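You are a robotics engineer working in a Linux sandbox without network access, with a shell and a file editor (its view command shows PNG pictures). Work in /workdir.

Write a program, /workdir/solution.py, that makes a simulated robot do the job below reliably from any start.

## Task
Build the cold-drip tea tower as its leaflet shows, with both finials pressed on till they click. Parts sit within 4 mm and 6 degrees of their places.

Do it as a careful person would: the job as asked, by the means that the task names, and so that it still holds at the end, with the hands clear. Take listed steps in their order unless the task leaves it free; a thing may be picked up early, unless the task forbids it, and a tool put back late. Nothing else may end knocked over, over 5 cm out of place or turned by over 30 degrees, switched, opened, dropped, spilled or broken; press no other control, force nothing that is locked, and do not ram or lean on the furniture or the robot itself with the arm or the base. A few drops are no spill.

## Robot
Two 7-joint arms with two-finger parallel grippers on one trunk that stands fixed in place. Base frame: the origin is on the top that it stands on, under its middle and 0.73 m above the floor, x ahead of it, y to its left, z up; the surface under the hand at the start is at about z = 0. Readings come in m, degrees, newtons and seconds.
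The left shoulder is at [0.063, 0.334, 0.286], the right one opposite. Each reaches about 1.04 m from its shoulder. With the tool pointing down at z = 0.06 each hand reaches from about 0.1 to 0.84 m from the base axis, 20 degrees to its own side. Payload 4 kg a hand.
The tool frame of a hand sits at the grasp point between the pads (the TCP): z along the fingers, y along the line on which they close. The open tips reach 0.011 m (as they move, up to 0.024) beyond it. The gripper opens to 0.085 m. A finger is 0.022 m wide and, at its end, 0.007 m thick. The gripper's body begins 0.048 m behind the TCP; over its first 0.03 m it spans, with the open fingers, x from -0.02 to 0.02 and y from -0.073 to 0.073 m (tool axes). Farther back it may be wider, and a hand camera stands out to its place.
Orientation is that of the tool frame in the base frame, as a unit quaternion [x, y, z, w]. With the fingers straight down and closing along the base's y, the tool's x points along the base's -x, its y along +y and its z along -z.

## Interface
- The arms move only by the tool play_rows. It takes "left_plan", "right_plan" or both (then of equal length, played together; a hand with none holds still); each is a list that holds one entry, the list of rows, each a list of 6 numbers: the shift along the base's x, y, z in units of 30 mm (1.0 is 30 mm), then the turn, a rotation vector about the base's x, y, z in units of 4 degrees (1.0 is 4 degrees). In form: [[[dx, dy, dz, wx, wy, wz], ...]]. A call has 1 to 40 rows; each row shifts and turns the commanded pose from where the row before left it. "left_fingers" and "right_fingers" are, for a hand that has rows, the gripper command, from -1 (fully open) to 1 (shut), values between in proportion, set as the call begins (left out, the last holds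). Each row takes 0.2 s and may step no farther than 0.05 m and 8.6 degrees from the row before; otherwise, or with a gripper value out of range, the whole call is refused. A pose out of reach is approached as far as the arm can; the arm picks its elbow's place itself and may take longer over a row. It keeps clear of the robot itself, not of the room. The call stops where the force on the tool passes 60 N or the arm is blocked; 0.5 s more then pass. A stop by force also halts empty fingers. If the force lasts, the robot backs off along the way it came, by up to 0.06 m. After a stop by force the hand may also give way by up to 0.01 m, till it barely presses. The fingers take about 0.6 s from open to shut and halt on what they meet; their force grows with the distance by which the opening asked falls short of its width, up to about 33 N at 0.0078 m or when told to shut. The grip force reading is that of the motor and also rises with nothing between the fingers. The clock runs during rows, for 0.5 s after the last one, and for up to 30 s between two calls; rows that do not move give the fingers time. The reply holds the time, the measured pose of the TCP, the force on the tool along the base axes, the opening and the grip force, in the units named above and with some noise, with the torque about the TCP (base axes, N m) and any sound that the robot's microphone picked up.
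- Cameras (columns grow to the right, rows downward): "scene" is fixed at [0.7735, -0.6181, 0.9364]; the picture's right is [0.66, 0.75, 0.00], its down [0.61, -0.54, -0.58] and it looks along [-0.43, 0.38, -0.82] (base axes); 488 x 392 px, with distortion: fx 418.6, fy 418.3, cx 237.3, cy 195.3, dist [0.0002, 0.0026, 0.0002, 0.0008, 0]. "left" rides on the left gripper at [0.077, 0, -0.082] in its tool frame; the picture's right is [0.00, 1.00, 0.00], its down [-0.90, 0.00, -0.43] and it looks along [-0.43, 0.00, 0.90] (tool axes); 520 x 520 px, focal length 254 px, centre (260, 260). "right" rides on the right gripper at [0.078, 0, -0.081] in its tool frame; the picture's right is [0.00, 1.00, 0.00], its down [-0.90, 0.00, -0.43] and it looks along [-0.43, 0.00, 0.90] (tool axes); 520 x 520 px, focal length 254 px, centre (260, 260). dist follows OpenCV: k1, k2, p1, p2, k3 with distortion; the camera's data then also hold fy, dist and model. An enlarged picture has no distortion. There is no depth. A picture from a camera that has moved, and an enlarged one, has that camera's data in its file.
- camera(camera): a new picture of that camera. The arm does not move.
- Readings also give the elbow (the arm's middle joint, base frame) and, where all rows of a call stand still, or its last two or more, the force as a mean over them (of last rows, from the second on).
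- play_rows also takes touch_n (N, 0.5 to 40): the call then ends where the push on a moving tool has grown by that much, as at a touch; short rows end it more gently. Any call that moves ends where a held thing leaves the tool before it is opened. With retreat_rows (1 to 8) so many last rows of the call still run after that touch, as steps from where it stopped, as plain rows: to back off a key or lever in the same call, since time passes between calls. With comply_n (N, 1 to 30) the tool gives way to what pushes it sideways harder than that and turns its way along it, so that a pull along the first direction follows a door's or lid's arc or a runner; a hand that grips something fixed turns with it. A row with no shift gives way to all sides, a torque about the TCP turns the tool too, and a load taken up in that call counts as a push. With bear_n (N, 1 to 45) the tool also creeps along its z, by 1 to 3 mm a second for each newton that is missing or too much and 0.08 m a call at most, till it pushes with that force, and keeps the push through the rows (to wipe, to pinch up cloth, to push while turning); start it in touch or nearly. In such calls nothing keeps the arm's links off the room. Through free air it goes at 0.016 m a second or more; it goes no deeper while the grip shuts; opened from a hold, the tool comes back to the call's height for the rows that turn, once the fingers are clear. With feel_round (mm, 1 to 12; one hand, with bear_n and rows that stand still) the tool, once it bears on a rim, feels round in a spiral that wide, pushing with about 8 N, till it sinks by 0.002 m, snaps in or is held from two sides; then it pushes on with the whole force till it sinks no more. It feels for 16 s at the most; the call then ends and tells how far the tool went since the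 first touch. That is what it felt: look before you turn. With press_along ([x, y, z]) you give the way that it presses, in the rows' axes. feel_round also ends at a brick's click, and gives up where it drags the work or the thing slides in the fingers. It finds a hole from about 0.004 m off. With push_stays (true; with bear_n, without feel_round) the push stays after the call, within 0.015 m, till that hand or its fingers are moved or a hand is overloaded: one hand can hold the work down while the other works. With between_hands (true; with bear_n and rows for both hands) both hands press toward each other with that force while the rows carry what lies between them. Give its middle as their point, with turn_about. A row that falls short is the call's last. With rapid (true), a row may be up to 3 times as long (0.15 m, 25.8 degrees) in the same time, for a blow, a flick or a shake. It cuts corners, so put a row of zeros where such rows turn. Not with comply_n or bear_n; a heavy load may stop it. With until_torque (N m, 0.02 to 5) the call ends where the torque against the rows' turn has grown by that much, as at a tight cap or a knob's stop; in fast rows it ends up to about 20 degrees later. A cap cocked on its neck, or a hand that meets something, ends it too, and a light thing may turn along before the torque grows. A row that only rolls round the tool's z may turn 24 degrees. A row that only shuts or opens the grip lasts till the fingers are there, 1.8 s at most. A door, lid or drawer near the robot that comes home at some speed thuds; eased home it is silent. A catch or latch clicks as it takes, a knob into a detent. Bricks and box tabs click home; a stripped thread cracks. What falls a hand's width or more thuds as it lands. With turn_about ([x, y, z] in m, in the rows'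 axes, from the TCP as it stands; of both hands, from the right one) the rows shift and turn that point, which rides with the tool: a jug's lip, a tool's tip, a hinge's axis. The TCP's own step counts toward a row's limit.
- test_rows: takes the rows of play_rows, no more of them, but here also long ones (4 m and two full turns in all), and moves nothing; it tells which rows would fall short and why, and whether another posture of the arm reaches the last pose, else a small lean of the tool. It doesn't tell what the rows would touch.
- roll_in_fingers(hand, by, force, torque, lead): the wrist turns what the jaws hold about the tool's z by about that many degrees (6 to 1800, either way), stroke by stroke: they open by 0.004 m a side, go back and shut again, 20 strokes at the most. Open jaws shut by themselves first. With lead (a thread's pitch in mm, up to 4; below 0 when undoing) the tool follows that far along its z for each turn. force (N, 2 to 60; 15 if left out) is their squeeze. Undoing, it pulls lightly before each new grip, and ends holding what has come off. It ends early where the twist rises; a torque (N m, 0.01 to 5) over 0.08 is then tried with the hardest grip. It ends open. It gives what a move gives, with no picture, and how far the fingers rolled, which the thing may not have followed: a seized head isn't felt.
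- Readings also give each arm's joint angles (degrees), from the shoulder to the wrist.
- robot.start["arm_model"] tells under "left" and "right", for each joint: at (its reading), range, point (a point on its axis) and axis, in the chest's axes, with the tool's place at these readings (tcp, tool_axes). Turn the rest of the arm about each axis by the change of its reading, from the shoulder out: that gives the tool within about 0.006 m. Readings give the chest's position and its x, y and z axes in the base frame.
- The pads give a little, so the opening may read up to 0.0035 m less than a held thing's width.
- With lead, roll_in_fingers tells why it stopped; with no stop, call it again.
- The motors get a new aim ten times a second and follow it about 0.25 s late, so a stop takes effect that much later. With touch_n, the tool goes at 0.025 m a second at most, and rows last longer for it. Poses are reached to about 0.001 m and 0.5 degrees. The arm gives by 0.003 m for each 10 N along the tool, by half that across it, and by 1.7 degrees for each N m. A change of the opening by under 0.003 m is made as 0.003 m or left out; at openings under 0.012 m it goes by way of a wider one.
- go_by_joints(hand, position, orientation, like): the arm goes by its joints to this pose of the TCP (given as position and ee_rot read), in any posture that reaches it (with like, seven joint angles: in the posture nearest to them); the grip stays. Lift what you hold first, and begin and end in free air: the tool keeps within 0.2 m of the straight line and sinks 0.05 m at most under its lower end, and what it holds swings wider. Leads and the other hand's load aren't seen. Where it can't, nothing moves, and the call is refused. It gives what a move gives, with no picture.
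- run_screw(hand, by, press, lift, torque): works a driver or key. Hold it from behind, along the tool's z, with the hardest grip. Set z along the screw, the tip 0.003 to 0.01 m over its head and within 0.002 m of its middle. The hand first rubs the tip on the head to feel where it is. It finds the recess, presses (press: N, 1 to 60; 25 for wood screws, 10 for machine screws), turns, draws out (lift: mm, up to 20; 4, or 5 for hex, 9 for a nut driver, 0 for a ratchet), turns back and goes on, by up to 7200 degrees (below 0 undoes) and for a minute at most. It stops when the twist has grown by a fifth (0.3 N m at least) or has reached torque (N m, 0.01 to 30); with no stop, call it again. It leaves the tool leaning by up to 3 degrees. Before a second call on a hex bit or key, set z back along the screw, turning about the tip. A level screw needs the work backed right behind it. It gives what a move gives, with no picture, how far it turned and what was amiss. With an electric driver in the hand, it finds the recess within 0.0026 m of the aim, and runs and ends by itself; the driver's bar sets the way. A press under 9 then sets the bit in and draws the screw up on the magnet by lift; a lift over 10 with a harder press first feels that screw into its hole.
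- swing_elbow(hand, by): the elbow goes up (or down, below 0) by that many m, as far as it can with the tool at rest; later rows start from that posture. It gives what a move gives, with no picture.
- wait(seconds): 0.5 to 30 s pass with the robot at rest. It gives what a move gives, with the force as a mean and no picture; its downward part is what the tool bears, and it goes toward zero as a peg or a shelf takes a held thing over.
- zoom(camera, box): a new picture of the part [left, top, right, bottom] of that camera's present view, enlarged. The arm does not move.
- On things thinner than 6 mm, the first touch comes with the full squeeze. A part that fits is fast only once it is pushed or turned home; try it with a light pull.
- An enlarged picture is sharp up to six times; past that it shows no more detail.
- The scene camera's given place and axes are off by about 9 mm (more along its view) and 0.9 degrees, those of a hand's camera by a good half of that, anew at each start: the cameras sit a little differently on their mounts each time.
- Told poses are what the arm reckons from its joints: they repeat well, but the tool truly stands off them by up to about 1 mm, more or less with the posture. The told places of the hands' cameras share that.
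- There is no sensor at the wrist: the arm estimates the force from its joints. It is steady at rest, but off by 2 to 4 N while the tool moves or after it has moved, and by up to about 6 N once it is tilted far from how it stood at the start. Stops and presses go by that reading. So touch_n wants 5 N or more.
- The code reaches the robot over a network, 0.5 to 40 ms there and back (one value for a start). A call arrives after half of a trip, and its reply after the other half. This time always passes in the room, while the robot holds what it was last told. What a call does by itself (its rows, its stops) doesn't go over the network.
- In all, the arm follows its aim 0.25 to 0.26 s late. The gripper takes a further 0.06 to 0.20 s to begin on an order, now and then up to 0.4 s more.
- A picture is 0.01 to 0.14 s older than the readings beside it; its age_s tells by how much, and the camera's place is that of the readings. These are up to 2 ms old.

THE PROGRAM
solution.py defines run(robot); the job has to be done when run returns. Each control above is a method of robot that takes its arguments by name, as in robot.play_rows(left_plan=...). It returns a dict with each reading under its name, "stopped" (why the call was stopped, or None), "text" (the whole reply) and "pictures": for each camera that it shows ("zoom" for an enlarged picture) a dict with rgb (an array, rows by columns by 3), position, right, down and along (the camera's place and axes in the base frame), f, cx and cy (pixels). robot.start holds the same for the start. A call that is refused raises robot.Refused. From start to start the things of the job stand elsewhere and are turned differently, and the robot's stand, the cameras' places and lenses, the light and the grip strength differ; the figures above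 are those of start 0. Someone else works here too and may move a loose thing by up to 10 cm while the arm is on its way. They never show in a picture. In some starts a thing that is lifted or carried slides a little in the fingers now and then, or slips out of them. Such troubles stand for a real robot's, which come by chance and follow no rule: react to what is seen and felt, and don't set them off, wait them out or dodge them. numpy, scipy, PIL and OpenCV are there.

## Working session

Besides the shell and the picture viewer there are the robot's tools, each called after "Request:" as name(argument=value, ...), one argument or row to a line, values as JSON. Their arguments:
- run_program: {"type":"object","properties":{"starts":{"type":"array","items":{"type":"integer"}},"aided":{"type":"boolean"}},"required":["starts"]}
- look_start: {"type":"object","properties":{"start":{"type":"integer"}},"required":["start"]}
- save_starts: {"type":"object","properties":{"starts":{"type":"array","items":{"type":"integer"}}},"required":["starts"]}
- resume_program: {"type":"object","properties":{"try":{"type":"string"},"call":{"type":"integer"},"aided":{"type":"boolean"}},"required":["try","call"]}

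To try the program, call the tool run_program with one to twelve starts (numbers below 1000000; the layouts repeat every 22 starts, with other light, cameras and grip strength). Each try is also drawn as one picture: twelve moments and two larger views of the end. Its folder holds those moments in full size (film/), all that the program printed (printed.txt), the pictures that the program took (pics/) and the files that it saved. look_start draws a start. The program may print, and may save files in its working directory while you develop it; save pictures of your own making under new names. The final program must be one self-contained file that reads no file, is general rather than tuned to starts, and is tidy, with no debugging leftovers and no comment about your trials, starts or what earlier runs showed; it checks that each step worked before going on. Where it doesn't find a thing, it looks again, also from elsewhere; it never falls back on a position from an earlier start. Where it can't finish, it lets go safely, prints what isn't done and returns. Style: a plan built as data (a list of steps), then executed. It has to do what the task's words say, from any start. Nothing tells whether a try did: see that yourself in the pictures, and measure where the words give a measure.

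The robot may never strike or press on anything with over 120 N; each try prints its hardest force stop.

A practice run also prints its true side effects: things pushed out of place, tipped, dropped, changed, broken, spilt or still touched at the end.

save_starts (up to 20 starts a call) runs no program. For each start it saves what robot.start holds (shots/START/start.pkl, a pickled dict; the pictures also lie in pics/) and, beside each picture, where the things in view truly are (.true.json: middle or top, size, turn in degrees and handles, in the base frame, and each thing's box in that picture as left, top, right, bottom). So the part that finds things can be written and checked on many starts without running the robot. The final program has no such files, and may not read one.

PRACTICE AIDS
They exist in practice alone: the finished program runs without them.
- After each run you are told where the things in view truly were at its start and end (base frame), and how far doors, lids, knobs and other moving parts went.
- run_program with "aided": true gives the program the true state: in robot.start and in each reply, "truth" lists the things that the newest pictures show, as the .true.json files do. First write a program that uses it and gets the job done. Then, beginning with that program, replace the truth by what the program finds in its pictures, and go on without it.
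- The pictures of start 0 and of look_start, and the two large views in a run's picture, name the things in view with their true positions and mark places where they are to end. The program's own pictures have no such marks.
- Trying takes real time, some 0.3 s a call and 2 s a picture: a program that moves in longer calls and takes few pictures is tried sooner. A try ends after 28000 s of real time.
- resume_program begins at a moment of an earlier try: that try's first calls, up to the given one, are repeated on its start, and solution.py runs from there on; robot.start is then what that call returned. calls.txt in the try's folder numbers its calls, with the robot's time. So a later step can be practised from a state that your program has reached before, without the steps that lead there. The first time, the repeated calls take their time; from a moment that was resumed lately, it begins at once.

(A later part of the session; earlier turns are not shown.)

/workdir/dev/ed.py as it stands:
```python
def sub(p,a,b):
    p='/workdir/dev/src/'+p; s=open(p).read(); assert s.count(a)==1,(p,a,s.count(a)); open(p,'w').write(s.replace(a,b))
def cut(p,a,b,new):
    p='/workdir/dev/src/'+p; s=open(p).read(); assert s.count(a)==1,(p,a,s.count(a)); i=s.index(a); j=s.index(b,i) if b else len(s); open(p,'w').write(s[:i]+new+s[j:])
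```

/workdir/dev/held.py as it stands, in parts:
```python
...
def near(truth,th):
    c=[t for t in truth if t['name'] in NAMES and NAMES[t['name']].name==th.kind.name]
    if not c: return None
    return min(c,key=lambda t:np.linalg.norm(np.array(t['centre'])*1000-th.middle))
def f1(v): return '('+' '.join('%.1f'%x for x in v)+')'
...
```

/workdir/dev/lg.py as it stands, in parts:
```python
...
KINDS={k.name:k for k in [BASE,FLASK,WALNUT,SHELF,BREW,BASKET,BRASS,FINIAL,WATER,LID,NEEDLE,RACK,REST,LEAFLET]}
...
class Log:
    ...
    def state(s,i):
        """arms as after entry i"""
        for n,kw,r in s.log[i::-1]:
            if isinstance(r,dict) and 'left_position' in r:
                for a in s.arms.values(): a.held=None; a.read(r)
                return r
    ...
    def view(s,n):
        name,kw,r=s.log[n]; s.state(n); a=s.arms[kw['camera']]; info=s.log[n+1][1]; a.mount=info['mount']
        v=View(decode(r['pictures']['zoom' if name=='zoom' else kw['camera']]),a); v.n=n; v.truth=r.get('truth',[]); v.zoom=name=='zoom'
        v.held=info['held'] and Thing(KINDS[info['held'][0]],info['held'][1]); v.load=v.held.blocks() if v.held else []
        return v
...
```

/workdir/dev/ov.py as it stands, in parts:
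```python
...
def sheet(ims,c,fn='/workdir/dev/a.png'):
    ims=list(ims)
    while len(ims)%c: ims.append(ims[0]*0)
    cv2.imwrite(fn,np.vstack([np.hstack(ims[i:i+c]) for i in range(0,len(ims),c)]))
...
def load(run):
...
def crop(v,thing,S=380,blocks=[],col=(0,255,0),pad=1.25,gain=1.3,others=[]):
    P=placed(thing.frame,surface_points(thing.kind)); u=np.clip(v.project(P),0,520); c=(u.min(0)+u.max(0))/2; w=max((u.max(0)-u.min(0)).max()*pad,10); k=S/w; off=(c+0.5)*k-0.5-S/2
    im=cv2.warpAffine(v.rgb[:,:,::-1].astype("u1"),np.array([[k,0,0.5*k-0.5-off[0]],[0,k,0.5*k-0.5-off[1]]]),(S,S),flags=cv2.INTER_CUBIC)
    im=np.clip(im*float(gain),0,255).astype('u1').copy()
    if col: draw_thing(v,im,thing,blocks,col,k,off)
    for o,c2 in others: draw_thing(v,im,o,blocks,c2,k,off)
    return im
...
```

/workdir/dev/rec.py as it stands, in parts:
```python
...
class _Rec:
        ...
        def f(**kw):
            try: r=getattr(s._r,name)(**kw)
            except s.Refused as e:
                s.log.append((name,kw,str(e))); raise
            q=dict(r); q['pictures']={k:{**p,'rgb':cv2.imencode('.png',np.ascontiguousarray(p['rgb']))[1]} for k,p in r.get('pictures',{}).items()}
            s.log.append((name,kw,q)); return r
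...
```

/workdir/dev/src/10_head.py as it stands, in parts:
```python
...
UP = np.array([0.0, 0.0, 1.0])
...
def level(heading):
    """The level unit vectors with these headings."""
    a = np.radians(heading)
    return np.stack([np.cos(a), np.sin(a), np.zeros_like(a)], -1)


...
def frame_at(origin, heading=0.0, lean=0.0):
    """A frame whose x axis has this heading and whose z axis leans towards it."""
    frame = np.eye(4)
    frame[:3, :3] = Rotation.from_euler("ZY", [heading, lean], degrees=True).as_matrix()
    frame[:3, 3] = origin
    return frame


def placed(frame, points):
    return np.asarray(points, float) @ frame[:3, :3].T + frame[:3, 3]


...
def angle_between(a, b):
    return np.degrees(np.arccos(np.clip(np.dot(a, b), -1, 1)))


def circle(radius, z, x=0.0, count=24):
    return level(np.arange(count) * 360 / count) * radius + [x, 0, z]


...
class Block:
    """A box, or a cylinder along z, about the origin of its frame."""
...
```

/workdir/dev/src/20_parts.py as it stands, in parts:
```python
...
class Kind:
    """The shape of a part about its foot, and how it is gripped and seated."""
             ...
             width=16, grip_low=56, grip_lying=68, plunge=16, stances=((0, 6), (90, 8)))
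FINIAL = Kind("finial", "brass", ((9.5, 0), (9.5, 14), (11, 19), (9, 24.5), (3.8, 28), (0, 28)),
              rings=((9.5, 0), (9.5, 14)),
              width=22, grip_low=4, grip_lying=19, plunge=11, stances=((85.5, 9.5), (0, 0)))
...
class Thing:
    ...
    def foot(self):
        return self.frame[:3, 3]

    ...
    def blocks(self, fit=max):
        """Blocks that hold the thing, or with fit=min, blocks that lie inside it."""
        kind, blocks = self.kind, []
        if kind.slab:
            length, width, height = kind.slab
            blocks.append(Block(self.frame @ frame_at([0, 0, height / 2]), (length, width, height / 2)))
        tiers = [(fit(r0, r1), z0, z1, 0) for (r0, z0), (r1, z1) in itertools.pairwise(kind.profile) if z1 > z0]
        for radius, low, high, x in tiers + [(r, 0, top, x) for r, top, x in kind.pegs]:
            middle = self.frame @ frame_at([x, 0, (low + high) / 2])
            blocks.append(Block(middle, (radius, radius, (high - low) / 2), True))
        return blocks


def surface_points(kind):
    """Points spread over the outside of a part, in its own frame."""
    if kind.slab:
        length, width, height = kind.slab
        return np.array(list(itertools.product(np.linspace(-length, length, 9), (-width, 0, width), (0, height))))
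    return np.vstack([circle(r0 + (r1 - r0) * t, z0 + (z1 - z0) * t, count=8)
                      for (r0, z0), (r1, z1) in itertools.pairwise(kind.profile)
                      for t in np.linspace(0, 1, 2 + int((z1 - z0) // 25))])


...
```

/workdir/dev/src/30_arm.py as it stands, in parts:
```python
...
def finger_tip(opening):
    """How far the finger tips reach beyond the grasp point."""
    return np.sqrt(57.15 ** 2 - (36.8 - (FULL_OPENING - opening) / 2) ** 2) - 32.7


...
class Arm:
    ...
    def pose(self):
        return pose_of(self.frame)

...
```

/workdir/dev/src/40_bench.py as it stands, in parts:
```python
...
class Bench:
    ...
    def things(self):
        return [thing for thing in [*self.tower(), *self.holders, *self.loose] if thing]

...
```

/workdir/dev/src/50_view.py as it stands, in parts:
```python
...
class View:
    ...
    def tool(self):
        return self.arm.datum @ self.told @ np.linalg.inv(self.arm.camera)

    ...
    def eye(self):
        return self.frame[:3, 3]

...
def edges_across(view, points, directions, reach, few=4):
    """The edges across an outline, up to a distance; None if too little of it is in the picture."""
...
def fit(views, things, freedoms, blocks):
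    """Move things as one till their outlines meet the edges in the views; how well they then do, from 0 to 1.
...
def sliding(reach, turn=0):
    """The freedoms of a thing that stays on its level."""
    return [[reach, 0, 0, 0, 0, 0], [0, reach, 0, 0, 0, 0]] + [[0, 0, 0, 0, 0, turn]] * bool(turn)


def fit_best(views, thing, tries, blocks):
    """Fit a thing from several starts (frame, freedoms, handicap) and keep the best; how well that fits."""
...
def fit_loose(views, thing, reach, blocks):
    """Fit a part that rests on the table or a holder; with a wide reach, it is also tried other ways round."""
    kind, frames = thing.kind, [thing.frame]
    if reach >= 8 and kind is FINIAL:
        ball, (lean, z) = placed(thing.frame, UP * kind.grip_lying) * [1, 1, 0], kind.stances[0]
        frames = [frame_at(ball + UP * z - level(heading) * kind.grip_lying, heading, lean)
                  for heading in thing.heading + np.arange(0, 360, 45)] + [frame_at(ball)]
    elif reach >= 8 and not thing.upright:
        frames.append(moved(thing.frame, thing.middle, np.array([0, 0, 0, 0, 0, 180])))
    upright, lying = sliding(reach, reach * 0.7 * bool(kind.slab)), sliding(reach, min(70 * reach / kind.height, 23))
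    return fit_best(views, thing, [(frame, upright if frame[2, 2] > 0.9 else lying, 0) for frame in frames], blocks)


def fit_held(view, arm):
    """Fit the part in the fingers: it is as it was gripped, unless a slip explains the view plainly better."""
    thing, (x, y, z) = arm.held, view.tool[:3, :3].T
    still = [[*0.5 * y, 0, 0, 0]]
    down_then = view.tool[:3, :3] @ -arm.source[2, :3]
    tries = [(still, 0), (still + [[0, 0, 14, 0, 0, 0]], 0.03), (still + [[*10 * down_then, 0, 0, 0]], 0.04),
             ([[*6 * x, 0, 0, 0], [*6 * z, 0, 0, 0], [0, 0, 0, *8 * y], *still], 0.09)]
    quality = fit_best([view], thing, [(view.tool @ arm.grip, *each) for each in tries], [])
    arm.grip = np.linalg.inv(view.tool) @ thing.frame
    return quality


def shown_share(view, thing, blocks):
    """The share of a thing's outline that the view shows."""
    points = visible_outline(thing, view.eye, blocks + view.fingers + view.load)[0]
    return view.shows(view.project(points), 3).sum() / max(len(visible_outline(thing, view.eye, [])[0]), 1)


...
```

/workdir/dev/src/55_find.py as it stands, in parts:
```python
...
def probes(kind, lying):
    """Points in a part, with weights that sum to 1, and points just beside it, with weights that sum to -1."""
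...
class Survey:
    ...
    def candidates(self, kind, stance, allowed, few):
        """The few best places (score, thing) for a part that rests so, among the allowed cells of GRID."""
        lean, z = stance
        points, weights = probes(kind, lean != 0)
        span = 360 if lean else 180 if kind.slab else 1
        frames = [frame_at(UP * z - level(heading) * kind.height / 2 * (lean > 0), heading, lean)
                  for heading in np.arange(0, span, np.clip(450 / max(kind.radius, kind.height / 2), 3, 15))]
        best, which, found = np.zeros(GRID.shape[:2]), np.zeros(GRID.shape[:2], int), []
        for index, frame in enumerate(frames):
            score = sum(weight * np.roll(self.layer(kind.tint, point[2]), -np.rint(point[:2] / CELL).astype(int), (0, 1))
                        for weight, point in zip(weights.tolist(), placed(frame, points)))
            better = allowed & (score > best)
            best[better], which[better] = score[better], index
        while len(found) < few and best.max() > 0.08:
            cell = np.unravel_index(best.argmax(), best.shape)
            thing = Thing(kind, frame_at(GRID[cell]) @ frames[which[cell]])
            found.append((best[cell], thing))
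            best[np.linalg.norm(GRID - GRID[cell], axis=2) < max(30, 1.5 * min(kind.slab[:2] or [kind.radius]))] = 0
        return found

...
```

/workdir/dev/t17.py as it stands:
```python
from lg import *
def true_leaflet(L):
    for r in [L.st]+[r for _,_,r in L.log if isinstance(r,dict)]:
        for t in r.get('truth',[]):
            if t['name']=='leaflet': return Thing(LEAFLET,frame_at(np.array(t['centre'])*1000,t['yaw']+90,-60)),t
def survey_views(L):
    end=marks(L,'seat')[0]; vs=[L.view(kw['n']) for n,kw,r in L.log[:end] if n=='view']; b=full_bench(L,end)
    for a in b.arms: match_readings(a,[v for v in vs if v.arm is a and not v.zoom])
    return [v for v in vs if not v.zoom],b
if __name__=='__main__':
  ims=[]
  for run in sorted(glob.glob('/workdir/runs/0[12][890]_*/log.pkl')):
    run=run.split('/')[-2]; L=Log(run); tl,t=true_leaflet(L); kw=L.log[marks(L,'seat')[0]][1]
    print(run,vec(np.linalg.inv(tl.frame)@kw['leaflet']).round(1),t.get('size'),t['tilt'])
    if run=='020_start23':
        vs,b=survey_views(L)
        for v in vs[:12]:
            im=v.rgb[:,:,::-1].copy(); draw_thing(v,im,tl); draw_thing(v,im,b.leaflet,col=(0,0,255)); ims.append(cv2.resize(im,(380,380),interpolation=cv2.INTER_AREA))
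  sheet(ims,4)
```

View /workdir/dev/a.png

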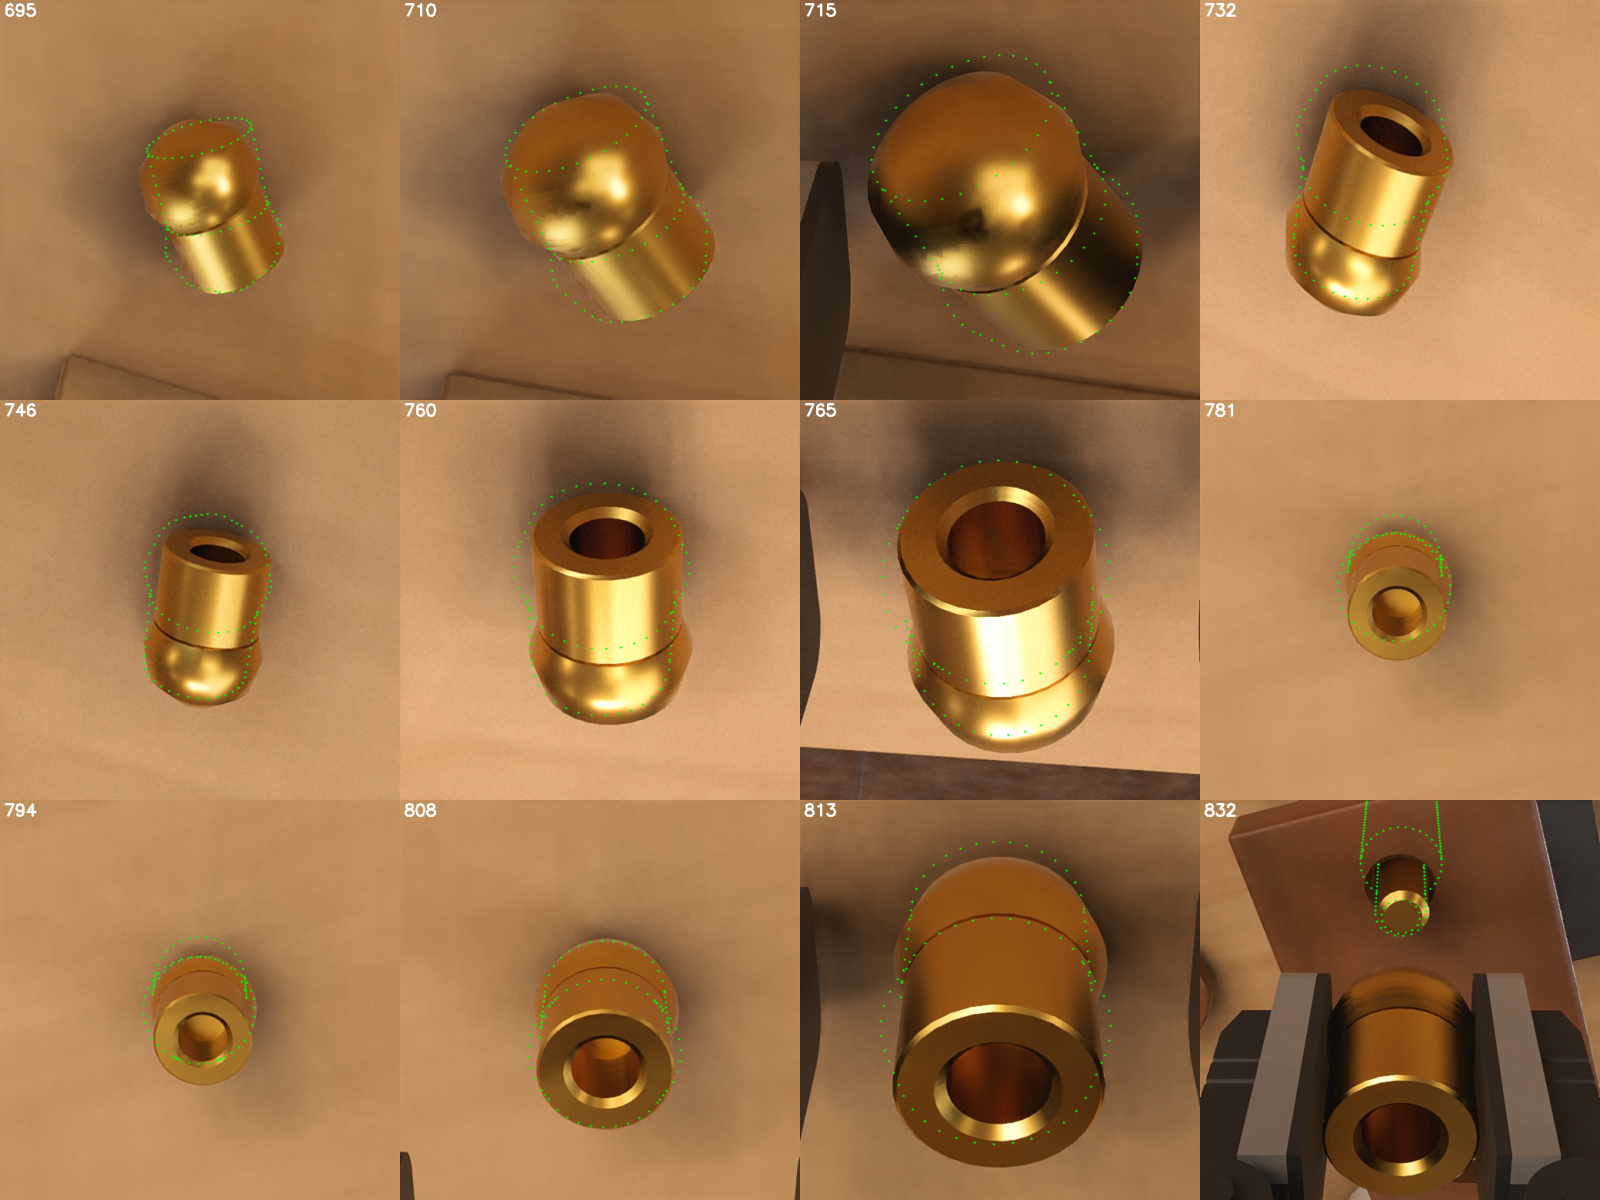

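```bash
cd /workdir/dev; cat > t20.py <<'EOF'
from held import *
for run in sorted(glob.glob('/workdir/runs/'+sys.argv[1]+'/log.pkl')):
    run=run.split('/')[-2]; L=Log(run); print('=====',run)
    for i,(n,kw,r) in enumerate(L.log):
        if n=='zoom' and L.log[i+2][0]=='fit' and L.log[i+2][1]['who']=='fit_held':
            fs=[L.log[i+2+k][1] for k in range(4)]; k=KINDS[fs[0]['kinds'][0]]
            th=Thing(k,fs[0]['before'][0]); t=near(r['truth'],th); c=np.array(t['centre'])*1000
            L.state(i); A=L.arms[kw['camera']]; R=frame_at([0,0,0],A.pose[3])[:3,:3]
            print(i,kw['camera'][0],k.name[:6],'tl%d'%A.pose[4],'b',f1((th.middle-c)@R),' | '.join('%.2f %s'%(f['q'],f1((Thing(k,f['after'][0]).middle-c)@R)) for f in (fs[0],fs[1],fs[3])),'t%d'%t['tilt'])
EOF
python t20.py '021_start2[36]'
```

```text
===== 021_start23
134 l flask tl0 b (0.4 -0.3 -0.5) 0.59 (0.4 -0.4 -0.5) | 0.63 (0.4 -0.4 0.1) | 0.68 (0.0 -0.3 -0.7) t0
190 l walnut tl0 b (0.6 -0.6 -0.3) 0.76 (0.6 -0.6 -0.3) | 0.77 (0.6 -0.6 1.6) | 0.85 (-1.6 -0.5 -1.9) t0
244 l walnut tl0 b (0.9 -0.1 -0.8) 0.74 (0.9 -0.1 -0.8) | 0.75 (0.9 -0.1 -0.5) | 0.87 (-1.7 -0.0 -2.9) t0
254 l walnut tl0 b (-0.8 -0.1 -2.5) 0.71 (-0.8 -0.1 -2.5) | 0.80 (-0.8 -0.2 -3.4) | 0.86 (-1.2 -0.1 -2.7) t2
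304 l shelf tl0 b (0.1 0.1 -0.7) 0.63 (0.1 -0.3 -0.7) | 0.70 (0.1 0.1 -2.2) | 0.75 (-0.4 0.1 -1.6) t0
354 r brew g tl0 b (-0.6 -0.3 -0.2) 0.62 (-0.6 -0.2 -0.2) | 0.62 (-0.6 -0.2 0.2) | 0.71 (-1.4 -0.2 -0.9) t0
403 l leaf b tl0 b (0.9 -0.6 0.1) 0.65 (0.9 -0.0 0.1) | 0.65 (0.9 -0.0 0.3) | 0.82 (-1.3 -0.5 -2.2) t1
457 l brass  tl0 b (0.2 -0.1 -0.1) 0.81 (0.2 -0.2 -0.1) | 0.81 (0.2 -0.2 0.1) | 0.85 (0.1 -0.2 0.6) t0
506 l brass  tl0 b (1.3 0.3 -0.0) 0.72 (1.3 0.3 -0.0) | 0.76 (1.3 0.3 0.4) | 0.86 (-1.3 0.2 -2.1) t0
553 l shelf tl0 b (0.2 -0.3 -0.2) 0.51 (0.2 -0.1 -0.2) | 0.59 (0.2 -0.3 -1.9) | 0.77 (-0.9 -0.4 -1.2) t0
644 l finial tl0 b (0.7 -0.4 0.2) 0.67 (0.7 -0.4 0.2) | 0.56 (0.7 2.1 -0.7) | 0.78 (0.2 -0.4 0.3) t0
797 l finial tl0 b (0.4 0.1 -0.6) 0.73 (0.4 0.1 -0.6) | 0.45 (0.4 -1.0 -16.3) | 0.78 (0.7 0.1 0.1) t1
858 r water  tl0 b (-0.2 -0.6 0.0) 0.63 (-0.2 -0.7 0.0) | 0.58 (-0.2 -0.7 0.5) | 0.73 (-0.9 -0.6 -0.8) t0
905 r lid tl15 b (1.2 -0.3 -0.3) 0.56 (1.2 -0.7 -0.3) | 0.60 (1.2 0.0 0.0) | 0.79 (0.3 -0.3 -0.0) t0
954 l drip n tl0 b (1.3 0.1 -0.7) 0.70 (1.3 -0.3 -0.7) | 0.69 (1.3 -0.3 -0.4) | 0.73 (-4.9 -0.5 -7.1) t0
===== 021_start26
136 r flask tl0 b (-1.5 -0.7 -0.4) 0.58 (-1.5 -1.1 -0.4) | 0.66 (-1.5 -0.9 -1.1) | 0.68 (-1.2 -0.8 -0.8) t0
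189 r walnut tl15 b (-0.4 -0.2 0.1) 0.76 (-0.4 -0.4 0.1) | 0.76 (-0.4 -0.4 -0.0) | 0.81 (-4.1 -0.5 -2.7) t0
238 r walnut tl0 b (-1.3 -0.2 0.3) 0.75 (-1.3 -0.4 0.3) | 0.80 (-1.3 -0.4 -0.9) | 0.83 (-2.8 -0.4 -2.2) t0
290 r shelf tl15 b (-0.4 -0.2 0.1) 0.51 (-0.4 0.4 0.1) | 0.59 (-0.4 -0.1 -0.6) | 0.78 (-1.4 -0.2 -1.1) t0
340 r brew g tl14 b (-0.2 -0.2 0.9) 0.57 (-0.2 -0.2 0.9) | 0.59 (-0.2 -0.2 0.4) | 0.66 (-1.4 -0.2 -0.8) t0
387 r leaf b tl0 b (-0.8 -0.4 0.3) 0.57 (-0.8 -0.9 0.3) | 0.72 (-0.8 -0.5 -0.8) | 0.81 (-2.2 -0.5 -2.1) t0
436 r brass  tl0 b (-1.0 0.2 16.4) 0.56 (-1.0 0.5 16.4) | 0.62 (-1.0 0.6 5.6) | 0.63 (0.3 0.6 7.7) t1
446 r brass  tl0 b (-1.3 -0.1 6.0) 0.59 (-1.3 -0.2 6.0) | 0.74 (-1.3 -0.3 -0.8) | 0.74 (-0.8 -0.3 -0.1) t0
492 r brass  tl0 b (-1.0 0.2 0.6) 0.81 (-1.0 0.1 0.6) | 0.85 (-1.0 0.1 -0.0) | 0.85 (-0.8 0.1 0.2) t0
539 r shelf tl15 b (-0.2 -0.3 0.7) 0.51 (-0.2 -0.7 0.7) | 0.57 (-0.2 -0.0 -0.5) | 0.77 (-1.2 -0.1 -0.8) t0
689 r finial tl15 b (0.2 -0.2 0.0) 0.80 (0.2 -0.3 0.0) | 0.81 (0.2 -0.3 -0.1) | 0.86 (-0.9 -0.4 -0.9) t0
863 l finial tl0 b (-0.2 -0.3 -0.1) 0.75 (-0.2 -0.4 -0.1) | 0.76 (-0.2 -0.3 0.1) | 0.80 (-0.3 -0.4 -0.1) t0
922 l water  tl0 b (0.0 -0.8 0.1) 0.56 (0.0 -0.9 0.1) | 0.59 (0.0 -0.9 -0.8) | 0.68 (-0.6 -0.9 -1.4) t0
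971 l lid tl0 b (0.4 -0.5 -0.1) 0.64 (0.4 -0.5 -0.1) | 0.66 (0.4 -0.2 -1.5) | 0.79 (0.1 -0.4 -1.2) t0
1018 l drip n tl-14 b (0.7 -0.6 0.5) 0.69 (0.7 -0.1 0.5) | 0.63 (0.7 -0.7 0.2) | 0.73 (-2.7 -0.6 -3.1) t0
```

```bash
cd /workdir/dev; cat > e1.py <<'EOF'
from ed import *
cut('50_view.py','def fit_held(view, arm):','def shown_share','''def fit_held(view, arm):
    """Fit the part in the fingers: it is as it was gripped, unless a slide or a swing explains the view better."""
    thing, across = arm.held, view.tool[:3, 1]
    thing.frame = view.tool @ arm.grip
    pads = placed(view.tool, UP * (finger_tip(thing.kind.width) - 8))
    still, slide = [*0.5 * across, 0, 0, 0], [0, 0, 5, 0, 0, 0]
    swing = [*np.cross(np.radians(8 * across), thing.middle - pads), *8 * across]
    tries = [(thing.frame, [still], 0)]
    for drop in range(-8, min(int(thing.kind.height - thing.kind.grip_low), 34), 8):
        slid = frame_at(-UP * drop) @ thing.frame
        tries += [(slid, [still, slide], 0.03 + 0.002 * abs(drop)), (slid, [still, slide, swing], 0.2)]
    quality = fit_best([view], thing, tries, [])
    arm.grip = np.linalg.inv(view.tool) @ thing.frame
    return quality


''')
EOF
python e1.py
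cat >> lg.py <<'EOF'
EOF
cat > t21.py <<'EOF'
from held import *
from t17 import survey_views
for run in sorted(glob.glob('/workdir/runs/'+sys.argv[1]+'/log.pkl')):
    run=run.split('/')[-2]; L=Log(run); print('=====',run); survey_views(L); out=[]
    for i,(n,kw,r) in enumerate(L.log):
        if n=='zoom' and L.log[i+2][0]=='fit' and L.log[i+2][1]['who']=='fit_held':
            fs=[L.log[i+2+k][1] for k in range(4)]; k=KINDS[fs[0]['kinds'][0]]
            th=Thing(k,fs[0]['before'][0]); t=near(r['truth'],th); c=np.array(t['centre'])*1000
            v=L.view(i); A=v.arm; A.held=th; A.grip=np.linalg.inv(v.tool)@th.frame; R=frame_at([0,0,0],A.pose[3])[:3,:3]; b=f1((th.middle-c)@R); t0=time.time()
            f0=th.frame; q=fit_held(v,A); e=(th.middle-c)@R
            if np.abs(f0-th.frame).max()>1.2 or abs(e).max()>1.6: print(i,kw['camera'][0],k.name[:6],'b',b,'q%.2f'%q,f1(e),'tilt %.1f'%angle_between(th.axis,UP),t['tilt'],'%.1fs'%(time.time()-t0))
EOF
python t21.py '021_*'
```

```text
===== 021_start23
254 l walnut b (-0.8 -0.1 -2.5) q0.80 (-0.8 -0.1 -3.4) tilt 0.4 2 0.6s
304 l shelf b (0.1 0.1 -0.7) q0.70 (0.1 0.1 -2.2) tilt 0.1 0 0.2s
553 l shelf b (0.2 -0.3 -0.2) q0.59 (0.2 -0.3 -1.9) tilt 0.2 0 0.3s
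===== 021_start25
566 r shelf b (-0.1 0.4 6.9) q0.64 (-0.1 0.5 -1.3) tilt 0.1 1 0.3s
965 l water  b (-1.5 0.7 0.8) q0.68 (-1.5 0.2 -2.9) tilt 0.1 0 0.9s
1060 r drip n b (0.3 1.6 -0.5) q0.65 (0.3 1.0 1.7) tilt 0.2 1 0.4s
===== 021_start26
238 r walnut b (-1.3 -0.2 0.3) q0.81 (-1.3 -0.3 -1.1) tilt 0.1 0 0.7s
387 r leaf b b (-0.8 -0.4 0.3) q0.72 (-0.8 -0.4 -1.0) tilt 0.2 0 0.3s
436 r brass  b (-1.0 0.2 16.4) q0.73 (-1.0 0.7 -1.6) tilt 0.3 1 0.7s
446 r brass  b (-1.3 -0.1 6.0) q0.74 (-1.3 -0.2 -1.1) tilt 0.2 0 0.7s
539 r shelf b (-0.2 -0.3 0.7) q0.57 (-0.2 0.1 -0.6) tilt 0.3 0 0.4s
922 l water  b (0.0 -0.8 0.1) q0.60 (0.0 -1.0 -1.1) tilt 0.2 0 0.8s
971 l lid b (0.4 -0.5 -0.1) q0.65 (0.4 -0.4 -1.9) tilt 0.2 0 0.2s
===== 021_start31
842 r finial b (0.1 0.8 -0.1) q0.62 (0.0 -0.0 3.6) tilt 0.2 179 0.3s
880 r finial b (0.0 0.5 -0.4) q0.59 (0.0 -0.3 3.4) tilt 0.5 179 0.3s
===== 021_start33
137 l flask b (0.6 -0.8 -0.3) q0.60 (0.6 -0.6 1.2) tilt 0.1 0 0.6s
344 l brew g b (1.4 -1.3 -0.2) q0.58 (1.4 -1.2 1.6) tilt 0.1 0 0.7s
===== 021_start35
243 l walnut b (0.4 -0.5 -0.5) q0.75 (0.4 -0.3 1.5) tilt 0.2 0 0.8s
543 r shelf b (0.7 0.0 2.9) q0.55 (0.7 0.0 -1.0) tilt 0.3 0 0.3s
1258 r finial b (0.0 -0.1 -0.2) q0.62 (0.0 0.1 3.6) tilt 0.3 179 0.3s
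1268 r finial b (0.0 -0.6 3.7) q0.65 (0.0 -0.5 14.8) tilt 0.5 179 0.3s
1276 r finial b (5.0 -0.6 8.1) q0.74 (5.0 -0.5 8.1) tilt 10.1 178 0.3s
1337 r finial b (3.3 -0.8 0.2) q0.61 (3.3 -0.9 11.0) tilt 0.4 178 0.3s
```

```bash
cd /workdir/dev; cat > fin_set.py <<'EOF'
from held import *
from t17 import survey_views
def finial_views(glob_):
    for run in sorted(glob.glob('/workdir/runs/'+glob_+'/log.pkl')):
        run=run.split('/')[-2]; L=Log(run); survey_views(L)
        for i,(n,kw,r) in enumerate(L.log[:-2]):
            if n=='zoom' and L.log[i+2][0]=='fit' and L.log[i+2][1]['who']=='sight' and L.log[i+2][1]['kinds'][0]=='finial':
                f=L.log[i+2][1]; th=Thing(FINIAL,f['before'][0]); t=near(r['truth'],th)
                yield run,i,L.view(i),th,t,f
def exhaustive(v,t):
    c=np.array(t['centre'])*1000; th=Thing(FINIAL,np.eye(4))
    if t['tilt']<20: tries=[(frame_at(c*[1,1,0]),sliding(3),0)]
    elif t['tilt']>160: tries=[(frame_at(c*[1,1,0]+UP*28,0,180),sliding(3),0)]
    else: tries=[(frame_at(c*[1,1,0]+UP*9.5-level(h)*14,h,85.5),sliding(3,10),0) for h in range(0,360,15)]
    q=fit_best([v],th,tries,[]); return th,q
if __name__=='__main__':
    S=[]
    for run,i,v,th,t,f in finial_views('021_*'):
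        if t is None or np.linalg.norm(np.array(t['centre'])*1000-th.middle)>30 or t['centre'][2]>0.03: continue
        best,q=exhaustive(v,t); S.append(dict(run=run,i=i,rgb=v.rgb,focal=v.focal,centre=v.centre,frame=v.frame,fingers=[(b.frame,b.half,b.round) for b in v.fingers],before=th.frame,best=best.frame,q=q,t=t,reach=f['freedoms'][0,0]))
    pickle.dump(S,open('fin.pkl','wb')); print(len(S)); print(' '.join('%s%.2f'%('LUD'[(s['t']['tilt']<20)+2*(s['t']['tilt']>160)],s['q']) for s in S))
EOF
python fin_set.py
```

```text
145
L0.82 L0.82 L0.84 U0.62 U0.68 U0.82 L0.81 L0.84 L0.84 L0.76 L0.69 L0.66 U0.64 U0.64 U0.68 U0.81 L0.79 L0.73 L0.73 U0.72 U0.72 U0.79 U0.86 L0.80 L0.80 L0.67 L0.80 L0.80 L0.79 L0.80 L0.74 L0.75 L0.70 L0.74 U0.66 U0.68 U0.74 U0.80 L0.80 L0.83 L0.81 L0.76 L0.74 L0.72 L0.72 U0.68 U0.67 U0.71 U0.78 L0.82 L0.82 L0.80 L0.74 L0.75 L0.75 L0.78 U0.69 U0.68 U0.71 U0.73 L0.82 L0.78 L0.71 U0.68 U0.68 U0.75 U0.82 L0.77 L0.79 L0.81 L0.84 L0.79 L0.79 L0.77 D0.82 D0.82 D0.76 D0.85 L0.83 L0.81 L0.72 U0.65 U0.64 U0.65 U0.80 L0.81 L0.81 L0.77 U0.64 U0.64 U0.68 U0.81 L0.79 L0.85 L0.87 L0.78 L0.77 L0.75 L0.60 U0.69 U0.65 U0.72 U0.81 L0.82 L0.78 L0.77 L0.78 L0.77 L0.80 L0.76 L0.67 L0.81 L0.75 L0.79 L0.78 L0.77 L0.77 L0.77 L0.80 L0.85 L0.78 L0.79 L0.80 L0.78 L0.75 L0.78 L0.81 L0.83 L0.81 L0.78 L0.80 L0.78 L0.79 L0.77 L0.84 L0.84 L0.84 L0.81 D0.79 D0.81 D0.84 D0.85 D0.82 D0.78 D0.82
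```

```bash
cd /workdir/dev; cat > t22.py <<'EOF'
from held import *
class V(View):
    def __init__(s,d): s.rgb,s.focal,s.centre,s._f=d['rgb'],d['focal'],d['centre'],d['frame']; s.fingers=[Block(*b) for b in d['fingers']]; s.load=[]; s.arm=type('A',(),dict(held=None))
    frame=property(lambda s:s._f)
S=pickle.load(open('fin.pkl','rb'))
if __name__=='__main__':
    ims=[]
    for k in map(int,sys.argv[1:]):
        d=S[k]; im=crop(V(d),Thing(FINIAL,d['best']),S=500,gain=1.1,pad=1.2); cv2.putText(im,'%d %.2f'%(k,d['q']),(5,20),0,0.7,(255,255,255),2); ims.append(im)
    sheet(ims,3)
EOF
python t22.py 2 3 5 11 73 77 96 98 22
```

```text
(no output)
```

View /workdir/dev/a.png

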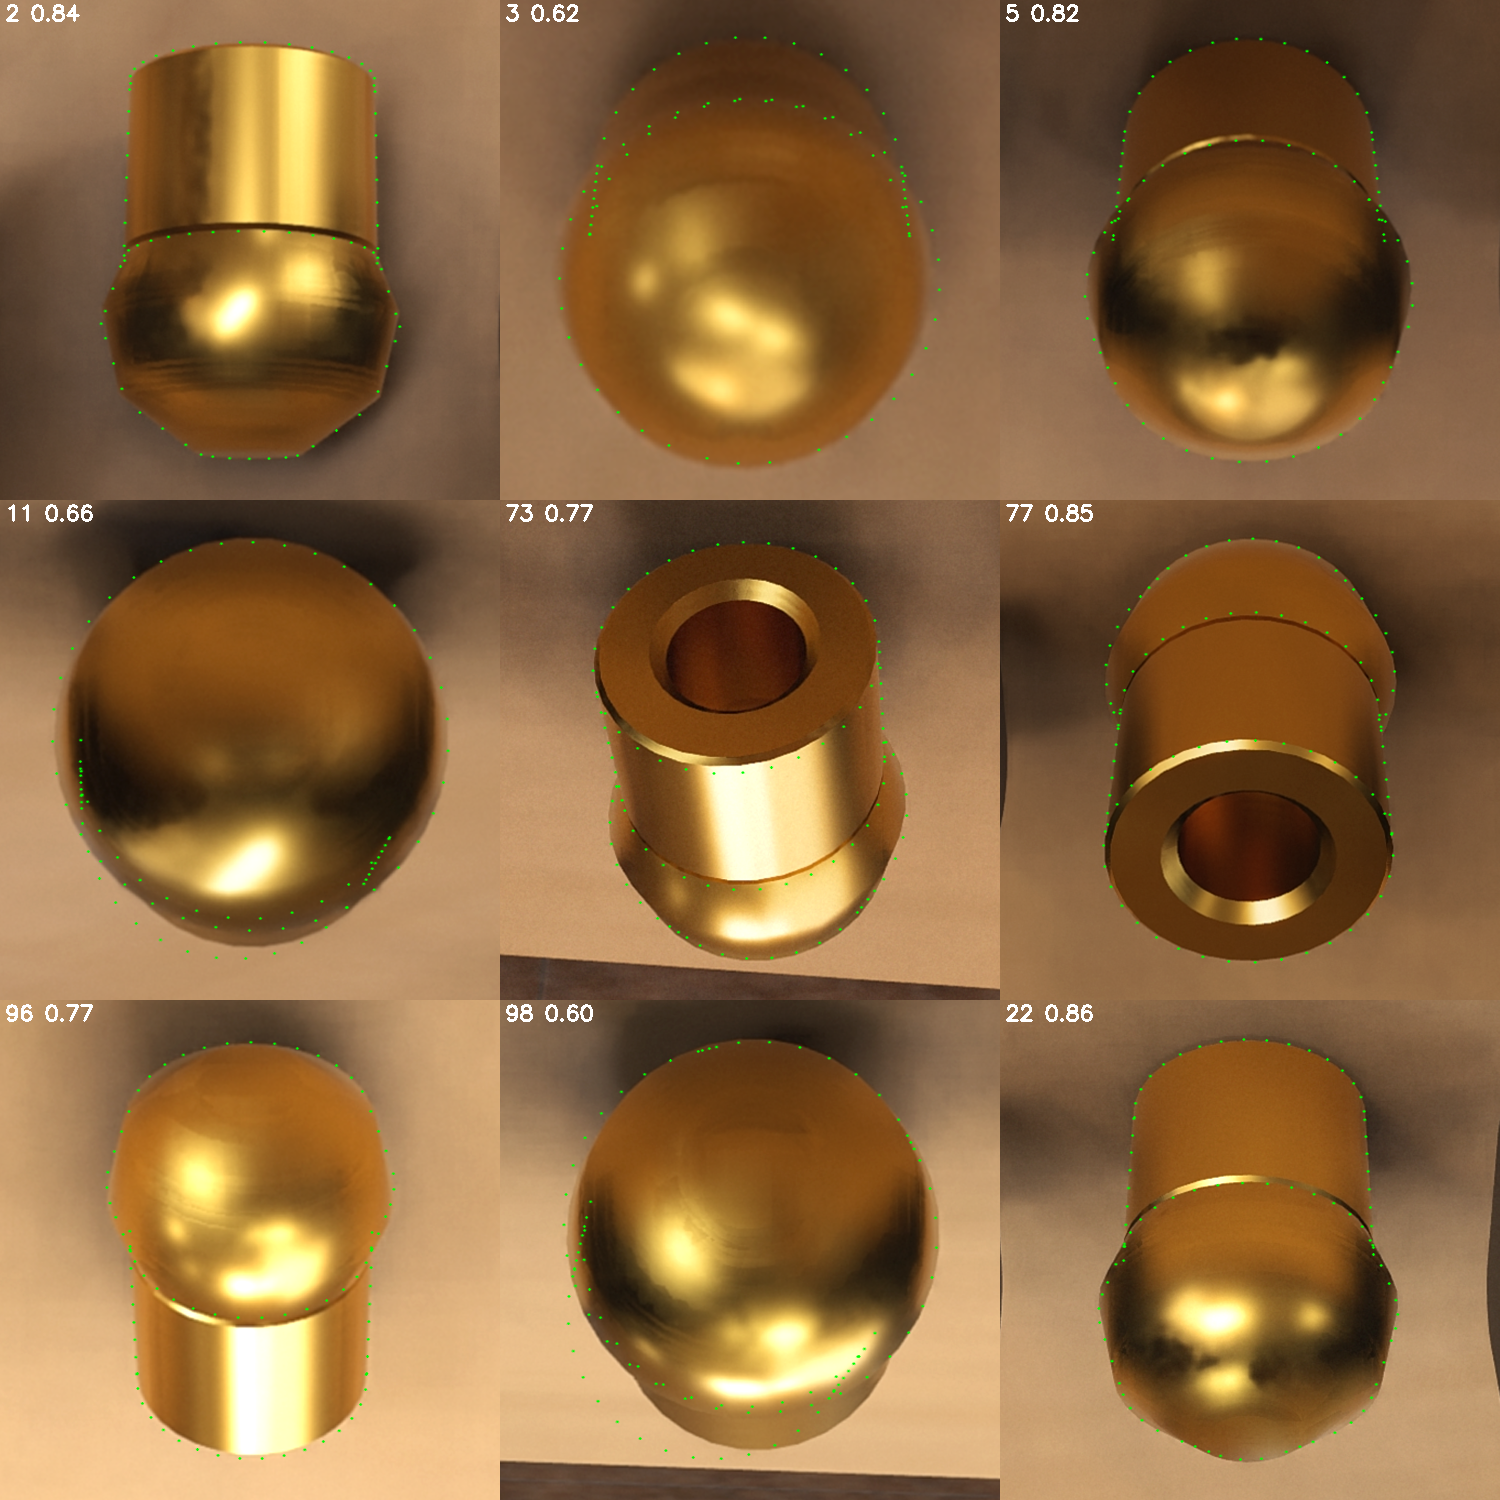

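```bash
cd /workdir/dev; cat > e2.py <<'EOF'
from ed import *
cut('20_parts.py','FINIAL = Kind(','WATER =','''FINIAL = Kind("finial", "brass", ((9.4, 0), (9.4, 13.6), (11, 19), (9, 24.5), (3.8, 28), (0, 28)),
              rings=((9.3, 0), (5.4, 0), (9.4, 13.6)),
              width=22, grip_low=4, grip_lying=19, plunge=11, stances=((85.5, 9.5), (0, 0), (180, 28)))
''')
sub('20_parts.py','''        tiers = [(fit(r0, r1), z0, z1, 0) for (r0, z0), (r1, z1) in itertools.pairwise(kind.profile) if z1 > z0]
''','''        tiers = [(fit(r0, r1), z0, z1, 0) for low, high in itertools.pairwise(kind.profile) if high[1] > low[1]
                 for (r0, z0), (r1, z1) in itertools.pairwise(
                     np.linspace(low, high, 5 if fit is min and low[0] != high[0] else 2))]
''')
cut('50_view.py','    kind, frames = thing.kind, [thing.frame]','    elif reach >= 8 and not','''    kind, frames = thing.kind, [thing.frame]
    if reach >= 8 and kind is FINIAL:
        frames = [stood(kind, stance, thing.middle, thing.heading + turn)
                  for stance in kind.stances for turn in range(0, 360, 30 if stance[0] % 180 else 360)]
''')
sub('50_view.py','''    upright, lying = sliding(reach, reach * 0.7 * bool(kind.slab)), sliding(reach, min(70 * reach / kind.height, 23))
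    return fit_best(views, thing, [(frame, upright if frame[2, 2] > 0.9 else lying, 0) for frame in frames], blocks)
''','''    upright, lying = sliding(reach, reach * 0.7 * bool(kind.slab)), sliding(reach, min(70 * reach / kind.height, 16))
    return fit_best(views, thing, [(each, upright if abs(each[2, 2]) > 0.9 else lying, 0) for each in frames], blocks)
''')
sub('20_parts.py','''def surface_points(kind):''','''def stood(kind, stance, point, heading):
    """The frame of a part that rests so, with its middle over a point; a leaflet has its own middle as its foot."""
    lean, z = stance
    out = level(heading) * np.sin(np.radians(max(lean, 0))) * kind.height / 2
    return frame_at([*(point - out)[:2], z], heading, lean)


def surface_points(kind):''')
sub('55_find.py','''        frames = [frame_at(UP * z - level(heading) * kind.height / 2 * (lean > 0), heading, lean)
''','''        frames = [stood(kind, stance, np.zeros(3), heading)
''')
sub('55_find.py','''        lean, z = stance
        points, weights = probes(kind, lean != 0)
        span = 360 if lean else 180 if kind.slab else 1
''','''        lying = stance[0] % 180 != 0
        points, weights = probes(kind, lying)
        span = 360 if lying else 180 if kind.slab else 1
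''')
sub('20_parts.py','''    """The frame of a part that rests so, with its middle over a point; a leaflet has its own middle as its foot."""
    lean, z = stance
    out = level(heading) * np.sin(np.radians(max(lean, 0))) * kind.height / 2
''','''    """The frame of a part that rests so, with its middle over a point."""
    lean, z = stance
    out = level(heading) * np.sin(np.radians(lean)) * kind.height / 2
''')
EOF
python e2.py; python fin_set.py
cat > t23.py <<'EOF'
from t22 import *
rng=np.random.default_rng(1); bad=0; t0=time.time(); M=[]
for k,d in enumerate(S):
    if d['reach']<3: continue
    v=V(d); best=Thing(FINIAL,d['best']); th=Thing(FINIAL,stood(FINIAL,FINIAL.stances[0],best.middle+[*rng.normal(0,3,2),0],rng.uniform(0,360)))
    res=[]; f0=globals()['fit']
    import layouts
    def spy(views,things,fr,bl):
        q=f0(views,things,fr,bl); res.append((q,angle_between(things[0].axis,best.axis))); return q
    layouts.fit=spy; q=fit_loose([v],th,9,[]); layouts.fit=f0
    a=angle_between(th.axis,best.axis); wrong=max(q for q,a in res if a>40); M.append(q-wrong)
    if a>6 or q-wrong<0.1: print(k,d['run'],d['i'],'reach',d['reach'],'tilt',d['t']['tilt'],'best %.2f got %.2f wrong %.2f angle %.0f'%(d['q'],q,wrong,a))
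print(np.sort(M).round(2),(time.time()-t0)/len(M))
EOF
python t23.py
```

```text
145
L0.85 L0.84 L0.86 U0.73 U0.74 U0.83 L0.83 L0.85 L0.85 L0.84 L0.78 L0.72 U0.73 U0.73 U0.75 U0.83 L0.83 L0.82 L0.72 U0.78 U0.78 U0.83 U0.86 L0.84 L0.85 L0.70 L0.83 L0.84 L0.84 L0.84 L0.81 L0.82 L0.74 L0.74 U0.73 U0.72 U0.78 U0.82 L0.82 L0.83 L0.82 L0.82 L0.80 L0.77 L0.70 U0.73 U0.73 U0.76 U0.80 L0.83 L0.83 L0.83 L0.78 L0.79 L0.80 L0.84 U0.71 U0.70 U0.78 U0.80 L0.85 L0.81 L0.83 U0.72 U0.73 U0.78 U0.81 L0.81 L0.85 L0.84 L0.87 L0.84 L0.86 L0.83 D0.81 D0.82 D0.83 D0.84 L0.85 L0.79 L0.74 U0.67 U0.68 U0.71 U0.83 L0.85 L0.86 L0.80 U0.72 U0.72 U0.74 U0.83 L0.80 L0.85 L0.88 L0.83 L0.83 L0.81 L0.69 U0.74 U0.75 U0.80 U0.85 L0.85 L0.83 L0.81 L0.84 L0.82 L0.84 L0.81 L0.73 L0.86 L0.80 L0.83 L0.84 L0.84 L0.84 L0.81 L0.84 L0.86 L0.82 L0.83 L0.82 L0.85 L0.82 L0.82 L0.84 L0.87 L0.85 L0.82 L0.83 L0.82 L0.85 L0.83 L0.88 L0.87 L0.84 L0.83 D0.83 D0.81 D0.83 D0.86 D0.82 D0.82 D0.83
10 021_start23 727 reach 4.0 tilt 84 best 0.78 got 0.63 wrong 0.50 angle 8
12 021_start23 748 reach 9.0 tilt 0 best 0.73 got 0.53 wrong 0.47 angle 0
14 021_start23 773 reach 4.0 tilt 0 best 0.75 got 0.45 wrong 0.45 angle 180
32 021_start25 830 reach 4.0 tilt 84 best 0.74 got 0.55 wrong 0.55 angle 54
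50 021_start26 735 reach 4.0 tilt 85 best 0.83 got 0.54 wrong 0.54 angle 86
56 021_start26 811 reach 9.0 tilt 0 best 0.71 got 0.52 wrong 0.52 angle 180
57 021_start26 824 reach 9.0 tilt 0 best 0.70 got 0.45 wrong 0.45 angle 85
81 021_start33 593 reach 9.0 tilt 0 best 0.67 got 0.66 wrong 0.56 angle 0
85 021_start33 676 reach 9.0 tilt 85 best 0.85 got 0.48 wrong 0.48 angle 170
108 021_start35 810 reach 9.0 tilt 84 best 0.84 got 0.66 wrong 0.56 angle 7
123 021_start35 1019 reach 4.0 tilt 84 best 0.85 got 0.45 wrong 0.45 angle 111
[0.   0.   0.   0.   0.   0.   0.   0.06 0.1  0.1  0.1  0.11 0.13 0.14 0.15 0.19 0.19 0.2  0.2  0.21 0.21 0.22 0.22 0.22 0.23 0.24 0.24 0.24 0.24 0.24 0.24 0.25 0.25 0.25 0.25 0.25 0.25 0.25 0.25
 0.26 0.26 0.26 0.26 0.26 0.26 0.26 0.26 0.27 0.27 0.27 0.27 0.27 0.27 0.27 0.27 0.28 0.28 0.28 0.28 0.28 0.28 0.28 0.29 0.29 0.29 0.3  0.3  0.3  0.31 0.31 0.31 0.31 0.31 0.31 0.31 0.31 0.31 0.31
 0.31 0.31 0.31 0.32 0.32 0.32 0.32 0.32 0.32 0.32 0.33 0.33 0.33 0.33 0.33 0.33 0.34 0.34 0.34 0.34 0.35 0.35 0.35 0.35 0.35 0.36 0.36 0.37 0.38] 0.7480395085343691
```

```bash
cd /workdir/dev; cat > t24.py <<'EOF'
from t22 import *
import layouts
def variant(v,th,offs,reach,step):
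    frames=[stood(FINIAL,st,th.middle+o,th.heading+turn) for o in offs for st in FINIAL.stances for turn in range(0,360,step if st[0]%180 else 360)]
    return fit_best([v],th,[(f,sliding(reach) if abs(f[2,2])>.9 else sliding(reach,step/2+1),0) for f in frames],[])
O=[np.zeros(3)]
def A(v,th): return variant(v,th,O,9,30)
def B(v,th):
    q=variant(v,th,O,9,30); f=th.frame; q2=variant(v,th,O,5,30)
    if q2<q: th.frame=f
    return max(q,q2)
def C(v,th): return variant(v,th,O,6,30)
def D(v,th): return variant(v,th,circle(5,0,count=3),6,36)
def E(v,th):
    d=layouts.edges_across.__defaults__; layouts.edges_across.__defaults__=(8,); q=A(v,th); layouts.edges_across.__defaults__=d; return q
for name in sys.argv[1:]:
  rng=np.random.default_rng(1); t0=time.time(); bad=[]; n=0
  for k,d in enumerate(S):
    if d['reach']<3: continue
    v=V(d); best=Thing(FINIAL,d['best']); off=rng.normal(0,3,2); th=Thing(FINIAL,stood(FINIAL,FINIAL.stances[0],best.middle+[*off,0],rng.uniform(0,360)))
    q=globals()[name](v,th); n+=1
    if angle_between(th.axis,best.axis)>10 or np.linalg.norm(th.middle-best.middle)>1.5: bad.append('%d:%.2f/%.0f'%(k,q,np.hypot(*off)))
  print(name,len(bad),n,bad,'%.2fs'%((time.time()-t0)/n),flush=True)
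EOF
(python t24.py B C > o1.txt &  python t24.py D E > o2.txt; wait; cat o1.txt o2.txt)
```

```text
B 1 107 ['57:0.45/8'] 1.44s
C 9 107 ['10:0.57/4', '12:0.39/10', '14:0.44/6', '16:0.61/6', '50:0.58/7', '56:0.52/5', '57:0.46/8', '85:0.44/9', '123:0.43/12'] 0.70s
D 3 107 ['12:0.51/10', '85:0.63/9', '123:0.50/12'] 1.77s
E 10 107 ['12:0.53/10', '14:0.47/6', '16:0.64/6', '32:0.58/5', '45:0.43/7', '56:0.53/5', '57:0.47/8', '85:0.49/9', '109:0.58/5', '123:0.53/12'] 0.86s
```

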